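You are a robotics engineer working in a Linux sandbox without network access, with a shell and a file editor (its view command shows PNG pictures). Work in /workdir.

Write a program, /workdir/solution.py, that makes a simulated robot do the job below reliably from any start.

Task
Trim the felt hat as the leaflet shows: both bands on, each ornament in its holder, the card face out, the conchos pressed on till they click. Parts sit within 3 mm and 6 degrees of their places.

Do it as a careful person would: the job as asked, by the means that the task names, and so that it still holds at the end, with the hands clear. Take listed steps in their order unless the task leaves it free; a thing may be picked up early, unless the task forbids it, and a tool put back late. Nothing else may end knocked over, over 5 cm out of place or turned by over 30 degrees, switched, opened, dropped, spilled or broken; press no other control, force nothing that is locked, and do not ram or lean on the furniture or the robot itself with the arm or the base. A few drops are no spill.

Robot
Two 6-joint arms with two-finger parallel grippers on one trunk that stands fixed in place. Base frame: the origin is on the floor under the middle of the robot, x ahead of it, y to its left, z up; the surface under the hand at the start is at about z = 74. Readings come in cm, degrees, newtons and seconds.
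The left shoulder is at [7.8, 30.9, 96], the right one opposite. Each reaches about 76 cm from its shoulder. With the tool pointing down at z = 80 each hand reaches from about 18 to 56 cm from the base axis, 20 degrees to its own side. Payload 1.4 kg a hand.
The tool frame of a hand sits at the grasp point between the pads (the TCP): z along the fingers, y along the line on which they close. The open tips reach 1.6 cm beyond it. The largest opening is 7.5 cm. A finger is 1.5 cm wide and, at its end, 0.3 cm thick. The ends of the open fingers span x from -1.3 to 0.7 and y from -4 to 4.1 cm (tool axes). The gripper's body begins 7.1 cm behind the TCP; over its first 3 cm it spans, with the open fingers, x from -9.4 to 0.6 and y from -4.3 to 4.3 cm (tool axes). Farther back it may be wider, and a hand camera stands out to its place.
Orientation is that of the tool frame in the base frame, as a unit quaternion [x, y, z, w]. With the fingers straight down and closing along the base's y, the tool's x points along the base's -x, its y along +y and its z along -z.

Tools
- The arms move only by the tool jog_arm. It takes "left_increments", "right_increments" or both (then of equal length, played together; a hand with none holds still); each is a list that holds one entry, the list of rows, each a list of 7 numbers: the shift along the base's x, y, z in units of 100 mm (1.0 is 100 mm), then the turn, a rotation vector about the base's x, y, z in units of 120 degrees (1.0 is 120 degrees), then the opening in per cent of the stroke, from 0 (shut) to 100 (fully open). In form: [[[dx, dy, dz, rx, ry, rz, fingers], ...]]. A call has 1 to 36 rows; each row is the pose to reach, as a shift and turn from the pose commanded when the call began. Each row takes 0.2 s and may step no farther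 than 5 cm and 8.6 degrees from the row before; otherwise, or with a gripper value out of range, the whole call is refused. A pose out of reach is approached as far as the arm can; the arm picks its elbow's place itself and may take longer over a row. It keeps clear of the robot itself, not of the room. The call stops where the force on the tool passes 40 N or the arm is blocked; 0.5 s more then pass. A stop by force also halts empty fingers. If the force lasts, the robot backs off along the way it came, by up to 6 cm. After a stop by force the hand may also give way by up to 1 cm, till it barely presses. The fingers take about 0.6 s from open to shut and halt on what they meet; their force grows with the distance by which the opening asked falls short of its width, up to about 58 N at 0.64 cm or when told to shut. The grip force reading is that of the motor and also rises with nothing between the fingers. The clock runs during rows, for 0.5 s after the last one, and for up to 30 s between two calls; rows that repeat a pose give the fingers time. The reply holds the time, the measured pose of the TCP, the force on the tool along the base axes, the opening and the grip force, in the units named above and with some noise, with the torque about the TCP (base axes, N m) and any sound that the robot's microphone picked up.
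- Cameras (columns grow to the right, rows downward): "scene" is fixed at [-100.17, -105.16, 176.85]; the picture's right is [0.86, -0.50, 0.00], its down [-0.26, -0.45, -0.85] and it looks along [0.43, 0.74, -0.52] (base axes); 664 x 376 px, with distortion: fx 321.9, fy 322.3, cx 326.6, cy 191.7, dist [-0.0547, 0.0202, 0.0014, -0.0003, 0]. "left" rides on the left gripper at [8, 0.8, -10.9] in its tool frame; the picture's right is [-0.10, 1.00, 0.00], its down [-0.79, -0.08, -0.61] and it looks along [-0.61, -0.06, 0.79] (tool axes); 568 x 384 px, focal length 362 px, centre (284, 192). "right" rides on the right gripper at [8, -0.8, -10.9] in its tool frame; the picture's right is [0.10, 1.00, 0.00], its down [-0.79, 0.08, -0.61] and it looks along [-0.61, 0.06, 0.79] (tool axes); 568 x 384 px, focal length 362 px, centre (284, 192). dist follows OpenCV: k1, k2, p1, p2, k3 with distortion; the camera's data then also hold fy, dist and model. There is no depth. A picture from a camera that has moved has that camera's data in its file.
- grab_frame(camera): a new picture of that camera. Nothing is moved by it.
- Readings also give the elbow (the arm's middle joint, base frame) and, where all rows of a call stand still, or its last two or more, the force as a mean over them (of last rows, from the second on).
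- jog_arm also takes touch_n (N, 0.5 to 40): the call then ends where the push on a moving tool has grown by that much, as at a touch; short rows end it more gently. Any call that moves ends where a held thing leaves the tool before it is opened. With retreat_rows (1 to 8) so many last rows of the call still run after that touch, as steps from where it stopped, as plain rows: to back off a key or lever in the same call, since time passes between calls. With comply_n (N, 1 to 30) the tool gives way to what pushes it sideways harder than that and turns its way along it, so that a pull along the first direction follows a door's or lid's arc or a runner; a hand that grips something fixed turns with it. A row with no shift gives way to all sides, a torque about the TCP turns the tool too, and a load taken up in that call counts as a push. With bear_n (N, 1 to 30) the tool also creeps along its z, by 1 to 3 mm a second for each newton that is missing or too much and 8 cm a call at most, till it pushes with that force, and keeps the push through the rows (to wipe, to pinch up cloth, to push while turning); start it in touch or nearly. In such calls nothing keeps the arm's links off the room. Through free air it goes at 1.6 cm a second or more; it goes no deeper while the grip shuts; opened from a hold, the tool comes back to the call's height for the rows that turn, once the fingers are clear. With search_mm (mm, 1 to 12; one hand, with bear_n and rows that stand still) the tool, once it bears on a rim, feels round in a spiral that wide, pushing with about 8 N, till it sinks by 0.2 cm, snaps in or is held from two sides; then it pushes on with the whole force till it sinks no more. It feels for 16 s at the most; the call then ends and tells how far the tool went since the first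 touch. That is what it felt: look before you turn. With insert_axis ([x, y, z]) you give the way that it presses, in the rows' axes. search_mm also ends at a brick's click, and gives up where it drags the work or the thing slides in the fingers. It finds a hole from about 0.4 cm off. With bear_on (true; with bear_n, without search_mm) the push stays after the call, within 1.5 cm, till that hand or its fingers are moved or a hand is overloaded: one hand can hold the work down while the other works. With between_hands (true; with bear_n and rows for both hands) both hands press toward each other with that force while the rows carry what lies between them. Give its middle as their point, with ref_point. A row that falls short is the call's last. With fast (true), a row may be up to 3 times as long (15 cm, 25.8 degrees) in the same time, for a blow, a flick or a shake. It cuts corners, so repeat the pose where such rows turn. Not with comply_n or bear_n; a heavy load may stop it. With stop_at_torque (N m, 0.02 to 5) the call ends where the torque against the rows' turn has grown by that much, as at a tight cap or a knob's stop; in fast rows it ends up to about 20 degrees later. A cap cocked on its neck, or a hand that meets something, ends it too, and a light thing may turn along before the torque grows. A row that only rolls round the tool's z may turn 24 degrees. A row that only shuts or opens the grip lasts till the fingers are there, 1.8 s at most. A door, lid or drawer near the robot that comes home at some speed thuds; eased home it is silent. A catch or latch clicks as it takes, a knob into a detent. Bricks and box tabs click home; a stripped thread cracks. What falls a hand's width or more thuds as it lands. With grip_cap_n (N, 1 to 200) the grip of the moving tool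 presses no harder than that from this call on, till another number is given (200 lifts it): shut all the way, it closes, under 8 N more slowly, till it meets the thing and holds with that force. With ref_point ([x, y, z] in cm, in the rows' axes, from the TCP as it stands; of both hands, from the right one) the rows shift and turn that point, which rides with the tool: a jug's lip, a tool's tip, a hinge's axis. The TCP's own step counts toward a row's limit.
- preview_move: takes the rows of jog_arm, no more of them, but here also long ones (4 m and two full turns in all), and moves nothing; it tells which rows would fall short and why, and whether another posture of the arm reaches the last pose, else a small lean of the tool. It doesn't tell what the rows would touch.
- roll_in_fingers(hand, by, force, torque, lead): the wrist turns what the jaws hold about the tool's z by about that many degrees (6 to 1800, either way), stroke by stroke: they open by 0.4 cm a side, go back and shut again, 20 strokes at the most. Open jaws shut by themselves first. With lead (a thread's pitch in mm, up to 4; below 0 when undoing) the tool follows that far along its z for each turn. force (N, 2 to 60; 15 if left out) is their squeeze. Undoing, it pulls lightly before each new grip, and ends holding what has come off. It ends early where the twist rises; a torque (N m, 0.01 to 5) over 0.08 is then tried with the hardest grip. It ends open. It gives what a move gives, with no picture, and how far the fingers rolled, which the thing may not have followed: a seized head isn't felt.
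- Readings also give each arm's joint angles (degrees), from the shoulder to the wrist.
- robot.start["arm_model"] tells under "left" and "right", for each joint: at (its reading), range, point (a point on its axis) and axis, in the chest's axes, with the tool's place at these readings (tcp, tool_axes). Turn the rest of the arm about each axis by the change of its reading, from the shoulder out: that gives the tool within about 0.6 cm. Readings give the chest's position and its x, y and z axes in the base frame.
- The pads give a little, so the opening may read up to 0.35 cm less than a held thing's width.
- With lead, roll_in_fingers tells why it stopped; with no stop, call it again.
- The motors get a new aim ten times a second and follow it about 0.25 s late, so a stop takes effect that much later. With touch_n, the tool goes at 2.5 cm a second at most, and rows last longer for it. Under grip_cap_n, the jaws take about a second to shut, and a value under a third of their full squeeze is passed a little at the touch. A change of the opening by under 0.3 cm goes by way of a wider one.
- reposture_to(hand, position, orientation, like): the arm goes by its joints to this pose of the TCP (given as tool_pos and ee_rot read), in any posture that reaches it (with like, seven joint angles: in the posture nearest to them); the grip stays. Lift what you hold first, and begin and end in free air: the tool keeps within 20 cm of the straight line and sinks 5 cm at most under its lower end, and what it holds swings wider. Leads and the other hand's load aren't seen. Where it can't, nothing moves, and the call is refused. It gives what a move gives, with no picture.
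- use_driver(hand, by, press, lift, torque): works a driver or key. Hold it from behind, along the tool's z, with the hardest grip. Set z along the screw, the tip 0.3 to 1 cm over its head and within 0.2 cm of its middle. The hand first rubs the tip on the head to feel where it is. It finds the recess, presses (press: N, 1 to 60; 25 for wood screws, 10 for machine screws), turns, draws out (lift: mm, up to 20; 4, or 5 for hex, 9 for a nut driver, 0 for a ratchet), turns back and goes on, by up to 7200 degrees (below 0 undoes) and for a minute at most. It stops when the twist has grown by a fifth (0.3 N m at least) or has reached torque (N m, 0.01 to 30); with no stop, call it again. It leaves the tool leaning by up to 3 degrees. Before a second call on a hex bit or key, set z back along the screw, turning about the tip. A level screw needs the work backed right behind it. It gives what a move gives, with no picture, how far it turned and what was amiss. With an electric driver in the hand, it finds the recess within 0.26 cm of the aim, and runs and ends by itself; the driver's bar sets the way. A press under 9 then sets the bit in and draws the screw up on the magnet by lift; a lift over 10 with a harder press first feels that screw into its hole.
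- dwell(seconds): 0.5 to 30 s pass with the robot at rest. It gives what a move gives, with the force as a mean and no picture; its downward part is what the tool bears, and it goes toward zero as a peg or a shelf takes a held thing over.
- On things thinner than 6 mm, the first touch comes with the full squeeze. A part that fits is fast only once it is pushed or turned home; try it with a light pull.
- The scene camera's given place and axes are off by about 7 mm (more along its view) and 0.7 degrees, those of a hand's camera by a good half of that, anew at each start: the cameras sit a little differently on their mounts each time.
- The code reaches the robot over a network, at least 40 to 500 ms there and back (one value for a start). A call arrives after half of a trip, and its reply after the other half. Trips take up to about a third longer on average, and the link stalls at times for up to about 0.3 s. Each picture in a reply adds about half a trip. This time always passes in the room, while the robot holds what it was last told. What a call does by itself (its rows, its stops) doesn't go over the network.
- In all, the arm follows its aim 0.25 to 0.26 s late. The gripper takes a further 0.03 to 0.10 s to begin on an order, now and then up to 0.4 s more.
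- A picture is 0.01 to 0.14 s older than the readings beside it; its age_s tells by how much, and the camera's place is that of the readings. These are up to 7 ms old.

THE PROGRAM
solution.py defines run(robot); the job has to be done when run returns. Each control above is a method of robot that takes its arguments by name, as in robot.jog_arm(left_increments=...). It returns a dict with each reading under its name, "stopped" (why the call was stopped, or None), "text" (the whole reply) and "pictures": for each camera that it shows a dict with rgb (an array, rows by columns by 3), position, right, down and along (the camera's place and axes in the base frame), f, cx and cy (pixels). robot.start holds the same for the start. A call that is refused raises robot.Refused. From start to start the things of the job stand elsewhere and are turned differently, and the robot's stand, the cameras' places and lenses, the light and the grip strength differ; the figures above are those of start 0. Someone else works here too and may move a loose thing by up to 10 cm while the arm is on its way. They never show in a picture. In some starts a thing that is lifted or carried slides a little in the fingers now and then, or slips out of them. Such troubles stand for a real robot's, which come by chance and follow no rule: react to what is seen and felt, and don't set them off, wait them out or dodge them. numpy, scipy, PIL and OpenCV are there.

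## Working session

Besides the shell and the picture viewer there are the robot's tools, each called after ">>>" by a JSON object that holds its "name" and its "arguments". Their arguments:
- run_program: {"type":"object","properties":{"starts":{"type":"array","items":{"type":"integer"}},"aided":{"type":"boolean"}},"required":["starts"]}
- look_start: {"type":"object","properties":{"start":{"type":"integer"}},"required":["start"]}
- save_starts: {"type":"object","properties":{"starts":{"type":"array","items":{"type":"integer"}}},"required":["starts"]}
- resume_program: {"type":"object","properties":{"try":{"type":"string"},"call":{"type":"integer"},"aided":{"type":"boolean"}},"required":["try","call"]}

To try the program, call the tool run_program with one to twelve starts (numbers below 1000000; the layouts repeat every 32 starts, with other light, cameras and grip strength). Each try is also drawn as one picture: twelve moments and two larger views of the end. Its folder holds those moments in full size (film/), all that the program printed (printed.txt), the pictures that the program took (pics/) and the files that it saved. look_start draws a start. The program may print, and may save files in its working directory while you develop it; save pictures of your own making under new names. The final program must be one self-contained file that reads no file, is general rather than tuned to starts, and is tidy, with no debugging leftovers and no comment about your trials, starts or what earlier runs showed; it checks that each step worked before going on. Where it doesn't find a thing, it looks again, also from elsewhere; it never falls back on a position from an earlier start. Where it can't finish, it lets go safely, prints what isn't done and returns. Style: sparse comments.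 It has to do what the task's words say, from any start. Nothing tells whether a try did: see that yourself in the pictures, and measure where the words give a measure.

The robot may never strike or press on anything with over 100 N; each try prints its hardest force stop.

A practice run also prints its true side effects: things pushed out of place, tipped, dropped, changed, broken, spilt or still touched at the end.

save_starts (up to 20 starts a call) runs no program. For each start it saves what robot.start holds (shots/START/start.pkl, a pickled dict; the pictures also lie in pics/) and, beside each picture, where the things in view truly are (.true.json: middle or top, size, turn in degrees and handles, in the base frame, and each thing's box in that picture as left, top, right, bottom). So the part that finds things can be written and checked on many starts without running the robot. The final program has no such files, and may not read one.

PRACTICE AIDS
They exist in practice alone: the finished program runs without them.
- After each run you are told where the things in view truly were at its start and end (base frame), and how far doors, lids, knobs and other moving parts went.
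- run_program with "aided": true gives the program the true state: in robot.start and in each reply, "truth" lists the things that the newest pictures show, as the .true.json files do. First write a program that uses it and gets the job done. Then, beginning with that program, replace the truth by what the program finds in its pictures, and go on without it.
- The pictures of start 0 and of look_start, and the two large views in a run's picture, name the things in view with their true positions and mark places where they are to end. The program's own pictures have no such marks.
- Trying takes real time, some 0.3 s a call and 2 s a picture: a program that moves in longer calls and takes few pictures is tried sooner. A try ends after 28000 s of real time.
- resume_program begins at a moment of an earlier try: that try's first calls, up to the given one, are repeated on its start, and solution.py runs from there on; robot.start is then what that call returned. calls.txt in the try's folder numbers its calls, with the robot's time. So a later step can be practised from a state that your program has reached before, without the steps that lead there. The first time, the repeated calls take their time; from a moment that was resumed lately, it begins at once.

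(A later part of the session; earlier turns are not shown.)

```bash
cd /workdir; ls; ls dev dev/src; wc -l dev/src/* solution.py; cat dev/build.sh; cat dev/mock.py
```

```text
__pycache__
dev
pics
runs
sheet.py
shots
solution.py
start0
tmp
dev:
b1.py
ba.py
batch.py
build.sh
c1.py
cal.py
calls.py
dims.py
e1.py
e10.py
e11.py
e2.py
e3.py
e30.py
e31.py
e4.py
e5.py
e6.py
e7.py
e8.py
e9.py
ed.py
em.py
f1.py
f2.py
full.py
g1.py
g2.py
harness.py
held.py
hist.py
j1.py
j2.py
j3.py
j4.py
j5.py
j6.py
j7.py
j8.py
k.py
k1.py
l1.py
lag.py
lag2.py
layouts.py
leaf.py
lib0.py
load.py
m2.py
m3.py
mock.py
ov.py
p1.py
p2.py
p3.py
r1.py
r2.py
r3.py
src
src_025
src_028
src_ctx5
src_old
stat.py
t1.py
t2.py
t3.py
t4.py
t5.py
t6.py
t7.py
tip.py
v1.py
v2.py
v3.py
v4.py

dev/src:
10_geom.py
20_models.py
25_shapes.py
30_vision.py
35_scene.py
37_tip.py
40_motion.py
50_job.py
55_ornament.py
60_concho.py
80_run.py
   123 dev/src/10_geom.py
   189 dev/src/20_models.py
   106 dev/src/25_shapes.py
    92 dev/src/30_vision.py
   271 dev/src/35_scene.py
    71 dev/src/37_tip.py
   301 dev/src/40_motion.py
   341 dev/src/50_job.py
   213 dev/src/55_ornament.py
   265 dev/src/60_concho.py
    69 dev/src/80_run.py
  1944 solution.py
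  3985 total
#!/bin/bash
# build.sh NAME: dev build with harness + dev/NAME.py ; build.sh final: clean build
cd /workdir
if [ "$1" = final ]; then cat dev/src/[0-9]*.py | grep -v '^ *trace(' > solution.py; else cat dev/src/[0-9]*.py dev/harness.py dev/$1.py > solution.py; fi
python3 -m py_compile solution.py && wc -l solution.py
"""blind planning test: perfect arms, truth scene"""
exec(open('/workdir/dev/load.py').read())
import traceback
V=len(sys.argv)>2 and sys.argv[2]=='v'
def trace(tag,*a):
    if tag=='FAILED' and V: print('     ',[(f.name,f.lineno) for f in traceback.extract_tb(a[1].__traceback__)][1:],DBG)
    if 'not to be found' in str(a): return
    if tag in('FAILED',) or (tag in ('relay','plan') and a[1]>2 if not isinstance(a[1:2] and a[1],(str,tuple,dict,np.ndarray)) else 0) or (V and tag in('plan','relay','stroke','fetch','plan drag')): print('   ',tag,*[np.round(x,1) if isinstance(x,(float,np.ndarray)) else x for x in a if not isinstance(x,dict)])
tru=tc=lambda *a: None
class Rob:
    Refused=Failed
    def __init__(s,start): s.start=start
CLOCK=[0]; DBG={}
_r=Arm.route
def route(self,goal,opening):
    DBG.clear(); e=self.joints_for(goal); DBG.update(hand=self.hand,q=self.q,e=e,p=self.tool[:3,3],g=goal[:3,3],room=None if e is None else self.clearance([self.q,e],opening,self.cargo())); return _r(self,goal,opening)
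Arm.route=route
def play(self,poses,opening=None,**o):
    self.asked=self.asked if opening is None else opening; CLOCK[0]+=len(poses)*.2+.8
    self.opening=self.asked if self.asked>0 else W[0]; self.heard+='snap'
Arm.play=play
_f=Arm.follow
def follow(self,path,pace=1.,free=True,strain=0):
    _f(self,path,pace,False,0); self.q=np.array(path[-1]); self.scene.joints[self.hand]=self.q
    assert slack(self.q)>-1,self.q
def drag(self,poses,push): self.follow([self.joints_for(T) for T in poses])
Arm.drag=drag; Arm.follow=follow; Arm.allows=lambda s,T: True
def look(self):
    CLOCK[0]+=1.5; self.seen={n:(50,50) for n in self.scene.bearer}; return self.seen
Arm.look=look; W=[0]
_t=Job.take
def take(self,arm,name,grasp,above,opening,width): W[0]=width; return _t(self,arm,name,grasp,above,opening,width)
class Tip:
    def __init__(s,*a): s.pixel=s.belief=np.zeros(2)
    def update(s,p): pass
    def score(s,p): return np.zeros(2)
Job.take=take; Scene.track=lambda *a:(50,50)
Job.find=lambda self,name,*a,**k: None; Job.inspect_concho=lambda *a:None; Job.find_studs=lambda s:None; Job.find_conchos=lambda *a:None
LAY=pickle.load(open('/workdir/tmp/layouts.pkl','rb'))
def layout(n):
    tr,C=LAY[n%32]
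    if TRUE['leaflet'] not in tr:
        a,b=tr[TRUE['feather board']]['centre'],tr[TRUE['pick board']]['centre']
        tr[TRUE['leaflet']]=dict(centre=[(a[0]+b[0])/2+35,(a[1]+b[1])/2,87],yaw=-90)
    return tr,C
for n in eval(sys.argv[1]):
    tr,C=layout(n); job=Job(Rob(pickle.load(open(f'/workdir/shots/{37 if n==5 else n}/start.pkl','rb')))); sc=job.scene; CLOCK[0]=0; t0=time.time()
    def survey():
        for m in ('hat','feather board','pick board','leather band','bead band'): sc.put(m,truepose(m,tr))
        if TRUE['leaflet'] in tr: sc.put('leaflet',truepose('leaflet',tr))
        for m,(b,x) in RACKS.items(): sc.put(m,shift(x,11.78,.8),LYING,b)
        for m,c in zip(CONCHOS,C):
            T=shift(*c['centre'][:2],c['foot_top_z'][0])
            if c['tilt']>5: T=job.concho_rests(np.array(c['centre'])+(0,0,20),np.array([0,0,-1.]))[-1]
            sc.put(m,T)
    job.survey=survey; print(n,len(C),'conchos')
    try:
        import io,contextlib
        job.trim()
    except Exception: print(traceback.format_exc()[-700:])
    print('    clock %d cpu %d'%(CLOCK[0],time.time()-t0),flush=True)
```

```bash
cd /workdir; cat dev/src/10_geom.py dev/src/20_models.py dev/src/25_shapes.py
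```

```text
"""Trim the felt hat: both bands, the card, three conchos, three picks, the feathers and the flower.

Lengths are in cm and angles in degrees. Each thing has an edge model. One Kalman filter fits these
to the hand cameras' pictures, and with them the arms' joint offsets and the cameras' mounts.
"""
import itertools

import cv2
import numpy as np
from scipy.sparse.csgraph import dijkstra
from scipy.spatial.transform import Rotation

TABLE = 74.0
HANDS = ('left', 'right')
DOWN = np.diag([-1.0, 1, -1, 1])


# ---------------------------------------------------------------- frames

def shift(x=0.0, y=0.0, z=0.0):
    T = np.eye(4)
    T[:3, 3] = x, y, z
    return T


def turn(axis, angle):
    i, j = {'x': (1, 2), 'y': (2, 0), 'z': (0, 1)}[axis]
    c, s = np.cos(np.radians(angle)), np.sin(np.radians(angle))
    T = np.eye(4)
    T[i, i], T[i, j], T[j, i], T[j, j] = c, -s, s, c
    return T


def frame(R, p):
    T = shift(*p)
    T[:3, :3] = R
    return T


def screw(d):
    return frame(cv2.Rodrigues(np.radians(d[3:]))[0], d[:3])


def gap(A, B):
    """Shift and rotation vector from pose B to pose A, in the axes that both are given in."""
    return np.r_[A[:3, 3] - B[:3, 3], Rotation.from_matrix(A[:3, :3] @ B[:3, :3].T).as_rotvec(degrees=True)]


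def moved(T, d):
    return shift(*(T[:3, 3] + d[:3])) @ screw(np.r_[0, 0, 0, d[3:]]) @ frame(T[:3, :3], (0, 0, 0))


def inv(T):
    return frame(T[:3, :3].T, -T[:3, :3].T @ T[:3, 3])


def carry(T, P):
    return np.asarray(P) @ T[:3, :3].T + T[:3, 3]


def unit(v):
    return v / (np.linalg.norm(v, axis=-1, keepdims=True) + 1e-12)


def heading(T):
    return np.degrees(np.arctan2(T[1, 0], T[0, 0]))


def wrap(angle):
    return (angle + 180) % 360 - 180


def flat(x, y, z, yaw):
    return shift(x, y, z) @ turn('z', yaw)


def aim(p, yaw=0.0, pitch=0.0):
    """A tool pose pointing down; its camera looks along yaw, and pitch lifts the fingers that way."""
    return flat(*p, yaw) @ turn('y', -pitch) @ DOWN


# ---------------------------------------------------------------- arm

BASE = {'left': np.array([6.0, 30, 96]), 'right': np.array([6.0, -30, 96])}
UPPER, FORE, BEND, WRIST = 26.4, np.hypot(24.5, 6), np.degrees(np.arctan2(6, 24.5)), 7.4
HAND = np.array([4.4, 0, 16.63])
LOWEST = np.array([-69, -88, 22, -88, -88, -118])
HIGHEST = np.array([69, 118, 172, 88, 88, 118])


def links(hand, q):
    """Frames of the shoulder, the elbow, the two wrist joints and the tool."""
    shoulder = flat(*BASE[hand], q[0]) @ shift(x=2) @ turn('y', q[1])
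    elbow = shoulder @ shift(z=UPPER) @ turn('y', q[2])
    wrist = elbow @ turn('y', -BEND) @ shift(z=FORE) @ turn('y', BEND + q[3])
    palm = wrist @ shift(z=WRIST) @ turn('y', -180) @ turn('x', q[4]) @ turn('z', q[5]) @ DOWN
    return shoulder, elbow, wrist, palm, palm @ shift(*HAND)


def forward(hand, q):
    return links(hand, q)[-1]


def inverse(hand, T):
    palm = T[:3, 3] - T[:3, :3] @ HAND - BASE[hand]
    swing = np.degrees(np.arctan2(palm[1], palm[0]))
    R = (turn('z', -swing) @ T @ DOWN)[:3, :3]
    pitch, roll, spin = np.degrees([np.arctan2(R[0, 2], R[2, 2]), np.arcsin(np.clip(-R[1, 2], -1, 1)),
                                    np.arctan2(R[1, 0], R[1, 1])])
    x = np.hypot(*palm[:2]) - 2 + WRIST * np.sin(np.radians(pitch))
    z = palm[2] + WRIST * np.cos(np.radians(pitch))
    cosine = (x * x + z * z - UPPER ** 2 - FORE ** 2) / (2 * UPPER * FORE)
    if abs(cosine) > 1:
        return None
    bend = np.arccos(cosine)
    lift = np.degrees(np.arctan2(x, z) - np.arctan2(FORE * np.sin(bend), UPPER + FORE * np.cos(bend)))
    fold = np.degrees(bend) + BEND
    return np.array([swing, lift, fold, pitch + 180 - lift - fold, roll, spin])


def slack(q):
    return -99 if q is None else min((q - LOWEST).min(), (HIGHEST - q).min())


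# ---------------------------------------------------------------- edge models

COLOUR = dict(table=(150, 108, 75), felt=(105, 95, 100), wood=(220, 180, 120), shade=(120, 85, 35),
              hat=(205, 180, 130), binding=(180, 138, 95), stud=(130, 90, 15), rim=(150, 95, 70),
              leather=(50, 24, 15), bore=(50, 28, 5), brass=(200, 160, 60), tube=(150, 90, 20),
              bead=(50, 180, 170), silver=(130, 115, 105), finger=(30, 30, 30), paper=(235, 230, 222),
              quill=(215, 205, 185), red=(165, 30, 30), teal=(25, 105, 100), pheasant=(120, 65, 25),
              stalk=(65, 65, 20), flower=(215, 180, 30), star=(160, 105, 20), heart=(195, 80, 120),
              daisy=(60, 110, 175), ground=(np.nan,) * 3)
UP = np.array([0.0, 0, 1])
STEM = 0.19
TUBES = {'pheasant': (-10.49, -2.84, -17.7), 'teal': (-8.86, -5.66, -12.6), 'red': (-6.41, -7.77, -8.3),
         'flower': (-3.52, -9.06, -4), 'star': (6.18, -7.92, 7.4), 'heart': (9.02, -5.47, 12.7),
         'daisy': (10.66, -2.29, 18.4)}
STUDS = np.array([(12.92, -4.44), (13.83, 0), (12.92, 4.44)])


def edge(P, T, left, right, facing=(0, 0, 0), also=(0, 0, 0), radius=0, weight=1):
    """Rows of point, tangent, left and right colour, two normals that must face the camera, a rod's radius, weight."""
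    parts = np.broadcast_arrays(*map(np.atleast_2d, (P, unit(np.array(T, float)), COLOUR[left], COLOUR[right], facing, also)))
    return np.c_[np.hstack(parts), np.tile((radius, weight), (len(parts[0]), 1))]


def oval(a, b, z, n, x=0, y=0):
    t = (np.arange(n) + 0.5) * 2 * np.pi / n
    return np.c_[x + a * np.cos(t), y + b * np.sin(t), z + 0 * t], unit(np.c_[-a * np.sin(t), b * np.cos(t), 0 * t])


def line(points, n):
    points = np.array(points, float)
    steps = np.diff(points, axis=0)
    along = ((np.arange(n) + 0.5) / n)[:, None, None]
    return (points[:-1] + along * steps).reshape(-1, 3), unit(np.tile(steps, (n, 1)))


def sided(P, T, left, right, side):
    """A level edge that shows only from its right (1) or its left (-1)."""
    return edge(P, T, left, right, side * np.cross(T, UP))


def rod(P, T, radius, colour, ground='ground'):
    return np.vstack([edge(P, sign * np.array(T), colour, ground, radius=radius) for sign in (1, -1)])


def ball(centre, radius, colour, n, lower_half=False):
    T = oval(1, 1, 0, n)[1]
    if lower_half:
        return edge(centre, T, colour, 'ground', 0.25 * np.cross(T, UP), radius=radius)
    return rod(centre, unit(T + np.outer(np.arange(n) % 2, UP)), radius, colour)


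def crease(P, a, b, colour):
    """Where two faces with the normals a and b meet; it is an outline if just one of them shows."""
    return np.vstack([edge(P, np.cross(m, n), colour, 'ground', 30 * np.array(m), -30 * np.array(n)) for m, n in ((a, b), (b, a))])


def upright(outline):
    return [(x, 0, z) for x, z in outline]


def plate(outline, half, colour, n):
    P, T = line(upright(outline), n)
    return np.vstack([crease(P + (0, side * half, 0), (0, side, 0), np.cross(T, (0, -1, 0)), colour) for side in (1, -1)])


def stem(top):
    """Stems mirror their ground or lie in shade, so their edges may have any contrast."""
    return np.r_[rod(*line([(0, 0, 0.5), (0, 0, top)], 10), STEM, 'ground'), rod((0, 0, 0.25), UP, 0.15, 'ground'),
                 ball((0, 0, 0.1), 0.1, 'ground', 16, True)]


def board_edges(top):
    return np.r_[
        edge(*line([(-11.72, 9, 0.86), (-11.72, -14.25, 0.86), (11.72, -14.25, 0.86), (11.72, 9, 0.86)], 20), 'felt', 'wood'),
        sided(*line([(-12.5, 9, 0.8), (-12.5, -15, 0.8), (12.5, -15, 0.8), (12.5, 9, 0.8)], 20), 'wood', 'table', -1),
        sided(*line([(10.7, 10.56, 0.86), (-10.7, 10.56, 0.86)], 20), 'felt', 'shade', -1),
        sided(*line([(10.7, 10.56, top), (-10.7, 10.56, top)], 10), 'shade', 'wood', -1),
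        edge(*line([(10.7, 13.01, top), (-10.7, 13.01, top)], 20), 'wood', 'table', (0, -1, -0.5))]


def curl(y):
    y = np.minimum(np.abs(y) / 14.41, 1)
    return 0.46 + 0.12 * y ** 2 + 1.15 * y ** 4 + 0.11 * y ** 8


def hat_edges(a=15.97, b=14.41, c=0.07, d=0.26, z=-0.25):
    P = oval(a, b, 0, 100)[0]
    P[:, 2] = curl(P[:, 1])
    T = np.roll(P, -1, 0) - np.roll(P, 1, 0)
    studs = [edge(*oval(0.56, 0.56, 0.56, 10, x, y), 'ground', 'ground') for x, y in STUDS]
    return np.vstack([edge(P, T, 'hat', 'binding', weight=0.2), *studs,
                      edge(P[::2] * (1 + c / a, 1 + d / b, 1) + (0, 0, z), T[::2], 'binding', 'table', radius=0.1, weight=0.2)])


def placed(edges, T):
    edges = edges.copy()
    edges[:, :3] = carry(T, edges[:, :3])
    for k in (3, 12, 15):
        edges[:, k:k + 3] = edges[:, k:k + 3] @ T[:3, :3].T
    return edges


def pocket_edges(w=2.29, i=1.99, s=0.145, f=0.38, lz=0.19, fz=1.79, bz=2.44):
    rows = [edge(*line([(-2.1, s, bz), (2.1, s, bz)], 8), 'rim', 'leather', (0, -1, 0.35)),
            sided(*line([(-2.1, -f, fz), (2.1, -f, fz)], 8), 'rim', 'leather', 1),
            edge(*line([(-1.9, -s, fz), (1.9, -s, fz)], 8), 'leather', 'rim', (0, -1, 0.35)),
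            crease(line([(-2.1, -f, fz), (2.1, -f, fz)], 8)[0], UP, (0, -1, 0), 'rim'),
            crease(line([(-2.1, -f, lz), (2.1, -f, lz)], 8)[0], -UP, (0, -1, 0), 'leather')]
    for side in (1, -1):
        for x, z, span, colours in ((w, bz, (0.25, 0.75), ('rim', 'leather')), (w, fz, (-0.3, 0.1), ('rim', 'leather')),
                                    (i, fz, (-0.08, 0.08), ('leather', 'rim'))):
            rows.append(sided(*line([(x * side, y, z) for y in span[::side]], 3), *colours, 1))
        rows += [crease(line([(w * side, -f, 0.3), (w * side, -f, 1.5)], 4)[0], (0, -1, 0), (side, 0, 0), 'leather'),
                 crease(line([(w * side, -f, lz), (w * side, 0.4, lz)], 3)[0], -UP, (side, 0, 0), 'leather')]
    return np.vstack(rows)


def leather_edges(px=0.645, py=-9.44, pa=1, tr=0.5, tb=0.18, br=0.34, tz=2.8, **pocket):
    rows = [sided(*oval(9.52, 8.16, 2.87, 70), 'leather', 'rim', -1),
            sided(*oval(9.52, 8.16, 2.87, 50), 'ground', 'rim', 1),
            sided(*oval(9.9, 8.54, 2.87, 50), 'rim', 'ground', -1),
            sided(*oval(9.82, 8.46, 0, 40), 'ground', 'leather', -1),
            placed(pocket_edges(**pocket), flat(px, py, 0, pa))]
    for x, y, _ in TUBES.values():
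        P, T = oval(tr, tr, tb, 8, x, y)
        rows += [edge(*oval(br, br, tz, 10, x, y), 'bore', 'brass'), edge(P, T, 'tube', 'ground', 0.3 * np.cross(T, UP)),
                 rod(*line([(x, y, 0.3), (x, y, 2.5)], 4), tr, 'tube')]
    return np.vstack(rows)


def bead_edges(r=0.34, a=9.97, b=8.59, e=0.035):
    t = np.radians(np.arange(0, 360, 5))
    t += e * np.sin(2 * t)
    P, T = np.c_[a * np.cos(t), b * np.sin(t), 0 * t], unit(np.c_[-a * np.sin(t), b * np.cos(t), 0 * t])
    silver = np.arange(72) % 6 == 0
    joints = [edge(P[silver] + 0.42 * side * T[silver] + 0.1 * across * np.cross(T[silver], UP), side * np.cross(T[silver], UP), 'bead', 'silver')
              for side in (1, -1) for across in (1, -1)]
    return np.vstack([rod(P[~silver], T[~silver], r, 'bead'), *joints])


def feather_edges(colour, length):
    t, width = (0.04, 0.1, 0.2, 0.35, 0.5, 0.65, 0.8, 0.92, 1), (0.55, 0.8, 1.05, 1.22, 1.24, 1.12, 0.85, 0.5, 0.1)
    half = np.c_[width, 3.7 + (length - 3.7) * np.array(t)]
    vane = plate(np.r_[half, half[::-1] * (-1, 1)], 0.06, colour, 2)
    shaft = rod(*line([(0, 0, 4.2), (0, 0, length)], 14), 0.09, 'quill', colour)
    shafts = [np.c_[shaft[:, :12], np.tile((0, 0.6 * side, 0), (len(shaft), 1)), shaft[:, 15:]] for side in (1, -1)]
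    return np.r_[vane, *shafts, stem(3.7)]


def rosette(points, outer, inner):
    k = np.arange(2 * points + 1)
    r, t = np.where(k % 2, inner, outer), k * np.pi / points
    return np.c_[-r * np.sin(t), 6.65 + r * np.cos(t)]


def heart():
    half = np.array([(0, 5.6), (0.45, 6.05), (0.9, 6.55), (1.03, 7), (0.85, 7.35), (0.5, 7.42), (0.15, 7.2)])
    return np.r_[half, half[::-1] * (-1, 1)]


def card_edges():
    rows = [plate([(-1.9, 0), (1.9, 0), (1.9, 6), (-1.9, 6), (-1.9, 0)], 0.05, 'ground', 8)]
    rows += [crease([(1.9 * side, 0, 0)] * 3, (0, 0, -1), (side, 0, 0), 'paper') for side in (1, -1)]
    for x, z, w, h, n in ((0, 3, 1.03, 1.4, 5), (-1.35, 5.42, 0.2, 0.28, 1)):
        P, T = line(upright([(x, z - h), (x + w, z), (x, z + h), (x - w, z), (x, z - h)]), n)
        rows.append(edge(P - (0, 0.05, 0), T, 'red', 'paper', (0, -0.6, 0)))
    return np.vstack(rows)


def concho_edges(r=1.2, h=0.6, s=0.55, z=0.85):
    return np.r_[edge(*oval(s, s, z, 20), 'bead', 'silver', UP), sided(*oval(r, r, h, 24), 'ground', 'ground', -1),
                 sided(*oval(r, r, 0, 24), 'ground', 'ground', 1)]


def leaflet_edges():
    return edge(*line([(-21, -2, 21), (-21, -9.6, 0.1), (21, -9.6, 0.1), (21, -2, 21)], 30), 'paper', 'ground', (0, -1, 0.3))


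def finger_edges(opening):
    outline = [(0.79, 0.16, 1.16), (0.81, 0.62, -1.5), (0.84, 2.06, -5)]
    back = [(-3.48, 0, -2.5), (-0.39, -0.15, 0.96), (0.79, -0.11, 1.16)]
    rows = []
    for side in (1, -1):
        for points, n in ((outline, 10), ([back[2], outline[0]], 3), (back, 6))[:3 if opening > 5 else 2]:
            points = (np.array(points) + (0, opening / 2, 0)) * (1, side, 1)
            rows.append(edge(*line(points[::-side], n), 'finger', 'felt'))
    return np.vstack(rows)


# ---------------------------------------------------------------- solids, as signed distances

def box(P, low, high):
    d = np.maximum(np.subtract(low, P), P - high)
    return np.linalg.norm(np.maximum(d, 0), axis=-1) + np.minimum(d.max(-1), 0)


def off_oval(P, a, b):
    x, y = P[..., 0] + 1e-6, P[..., 1]
    r = np.hypot(x / a, y / b)
    return (r - 1) * r / np.hypot(x / a ** 2, y / b ** 2)


def slab(side, P, low, high):
    up = np.maximum(low - P[..., 2], P[..., 2] - high)
    return np.hypot(np.maximum(side, 0), np.maximum(up, 0)) + np.minimum(np.maximum(side, up), 0)


def hat_solid(P):
    taper = np.interp(P[..., 2], (0.5, 9, 10, 10.7, 11.2), (0, 0.9, 1.05, 1.4, 2))
    return np.minimum(slab(off_oval(P, 16.1, 14.7), P, 0, curl(P[..., 1])), slab(off_oval(P, 9.7, 8.35) + taper, P, 0, 11.2))


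def board_solid(top):
    return lambda P: np.minimum(box(P, (-12.5, -15, 0), (12.5, 15, 0.85)), box(P, (-11.7, 10.55, 0), (11.7, 13, top)))


def pick_board_solid(P):
    Q = np.abs(P - (0, -4.5, 0))
    blocks = np.minimum(box(Q, (7.6, -1, 0), (11.7, 0.55, 1.7)), box(Q, (-1, 6.2, 0), (0.55, 10.3, 1.7)))
    return np.minimum(board_solid(3.0)(P), blocks)


def leather_solid(P):
    tubes = np.min([np.hypot(P[..., 0] - x, P[..., 1] - y) for x, y, _ in TUBES.values()], 0) - 0.55
    wall = np.abs(off_oval(P, 10.01, 8.65) + 0.105 * np.clip(P[..., 2], 0, 3)) - 0.19
    return np.minimum(slab(np.minimum(wall, tubes), P, 0, 2.8), box(P, (-1.67, -9.78, 0.2), (2.87, -8.6, 2.3)))


def bead_solid(P):
    return np.hypot(off_oval(P, 9.97, 8.61), P[..., 2]) - 0.4


def ornament_solid(neck, width, depth, length):
    return lambda P: np.minimum(box(P, (-width, -depth, neck), (width, depth, length)),
                                slab(np.hypot(P[..., 0], P[..., 1]) - 0.08, P, 0, neck))


def concho_solid(P):
    return slab(np.hypot(P[..., 0], P[..., 1]) - 1.2, P, 0, 0.8)


def leaflet_solid(P):
    lean = (np.abs(P[..., 1]) - 9.7) * 0.94 + P[..., 2] * 0.34
    return np.maximum(np.maximum(lean, np.abs(P[..., 0]) - 21), P[..., 2] - 26.5)


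def robot_solid(P):
    """The platform and the shoulders, with the margin that the robot keeps from them."""
    shoulders = slab(np.hypot(P[..., 0] - 6, np.abs(P[..., 1]) - 30) - 6, P, 0, 103)
    return np.minimum(box(P, (-30, -38, 0), (14, 38, 85)), shoulders) - 2.7


class Kind:
    """A thing's edges, its solid, balls that stand for it while it is carried, and the edge points that prove it."""

    def __init__(self, edges, solid, points=((0, 0, 0),), radius=0.2, enough=40):
        self.edges, self.solid, self.enough = edges, solid, enough
        self.balls = np.c_[points, np.full(len(points), radius)]
        self.middle = (edges[:, :3].min(0) + edges[:, :3].max(0)) / 2
        self.extent = np.linalg.norm(edges[:, :3] - self.middle, axis=1).max() + 1.5


def ornament(edges, neck, width, depth, length):
    points = [(x, 0, z) for z in np.arange(0.2, length, 0.9) for x in ((0,) if z < neck else (0.2 - width, 0, width - 0.2))]
    kind = Kind(np.vstack(edges), ornament_solid(neck, width, depth, length), points, enough=14)
    kind.neck, kind.depth, kind.length = neck, depth, length
    return kind


FEATHERS = {'red': 13.2, 'teal': 14.3, 'pheasant': 15.6}
PICKS = {'star': rosette(5, 1.17, 0.62), 'heart': heart(), 'daisy': rosette(8, 1.08, 0.85)}
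CONCHOS = ('concho 1', 'concho 2', 'concho 3')
KINDS = {
    'hat': Kind(hat_edges(), hat_solid),
    'leather band': Kind(leather_edges(), leather_solid,
                         np.r_[oval(10, 8.65, 0.2, 24)[0], [(1.03 * x, 1.03 * y, 0.4) for x, y, _ in TUBES.values()]]),
    'bead band': Kind(bead_edges(), bead_solid, oval(9.97, 8.61, 0, 24)[0], 0.4),
    'feather board': Kind(board_edges(3.82), board_solid(3.8)),
    'pick board': Kind(board_edges(3.02), pick_board_solid),
    'leaflet': Kind(leaflet_edges(), leaflet_solid, enough=25),
    'card': ornament([card_edges()], 0, 1.9, 0.05, 6),
    'flower': ornament([ball((0, 0, 10), 1.08, 'flower', 10), stem(8.8)], 9, 1.05, 1.05, 11),
    **{name: ornament([feather_edges(name, length)], 4.2, 1.2, 0.1, length) for name, length in FEATHERS.items()},
    **{name: ornament([plate(outline, 0.28, name, 2), stem(5.5)], 5.7, 1.05, 0.3, outline[:, 1].max())
       for name, outline in PICKS.items()},
    **{name: Kind(concho_edges(), concho_solid, oval(0.8, 0.8, 0.4, 6)[0], 0.4, 10)
       for name in CONCHOS}}
RACKS = {'red': ('feather board', -8.7), 'pheasant': ('feather board', -2.9), 'flower': ('feather board', 2.9),
         'teal': ('feather board', 8.7), 'card': ('pick board', -8.7), 'heart': ('pick board', -2.9),
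         'daisy': ('pick board', 2.9), 'star': ('pick board', 8.7)}
SEATS = {'leather band': ('hat', shift(z=0.47)), 'bead band': ('hat', shift(z=3.72)),
         'card': ('leather band', flat(0.645, -9.44, 0.25, 1)),
         **{name: ('leather band', flat(x, y, 0.25, yaw)) for name, (x, y, yaw) in TUBES.items()}}
```

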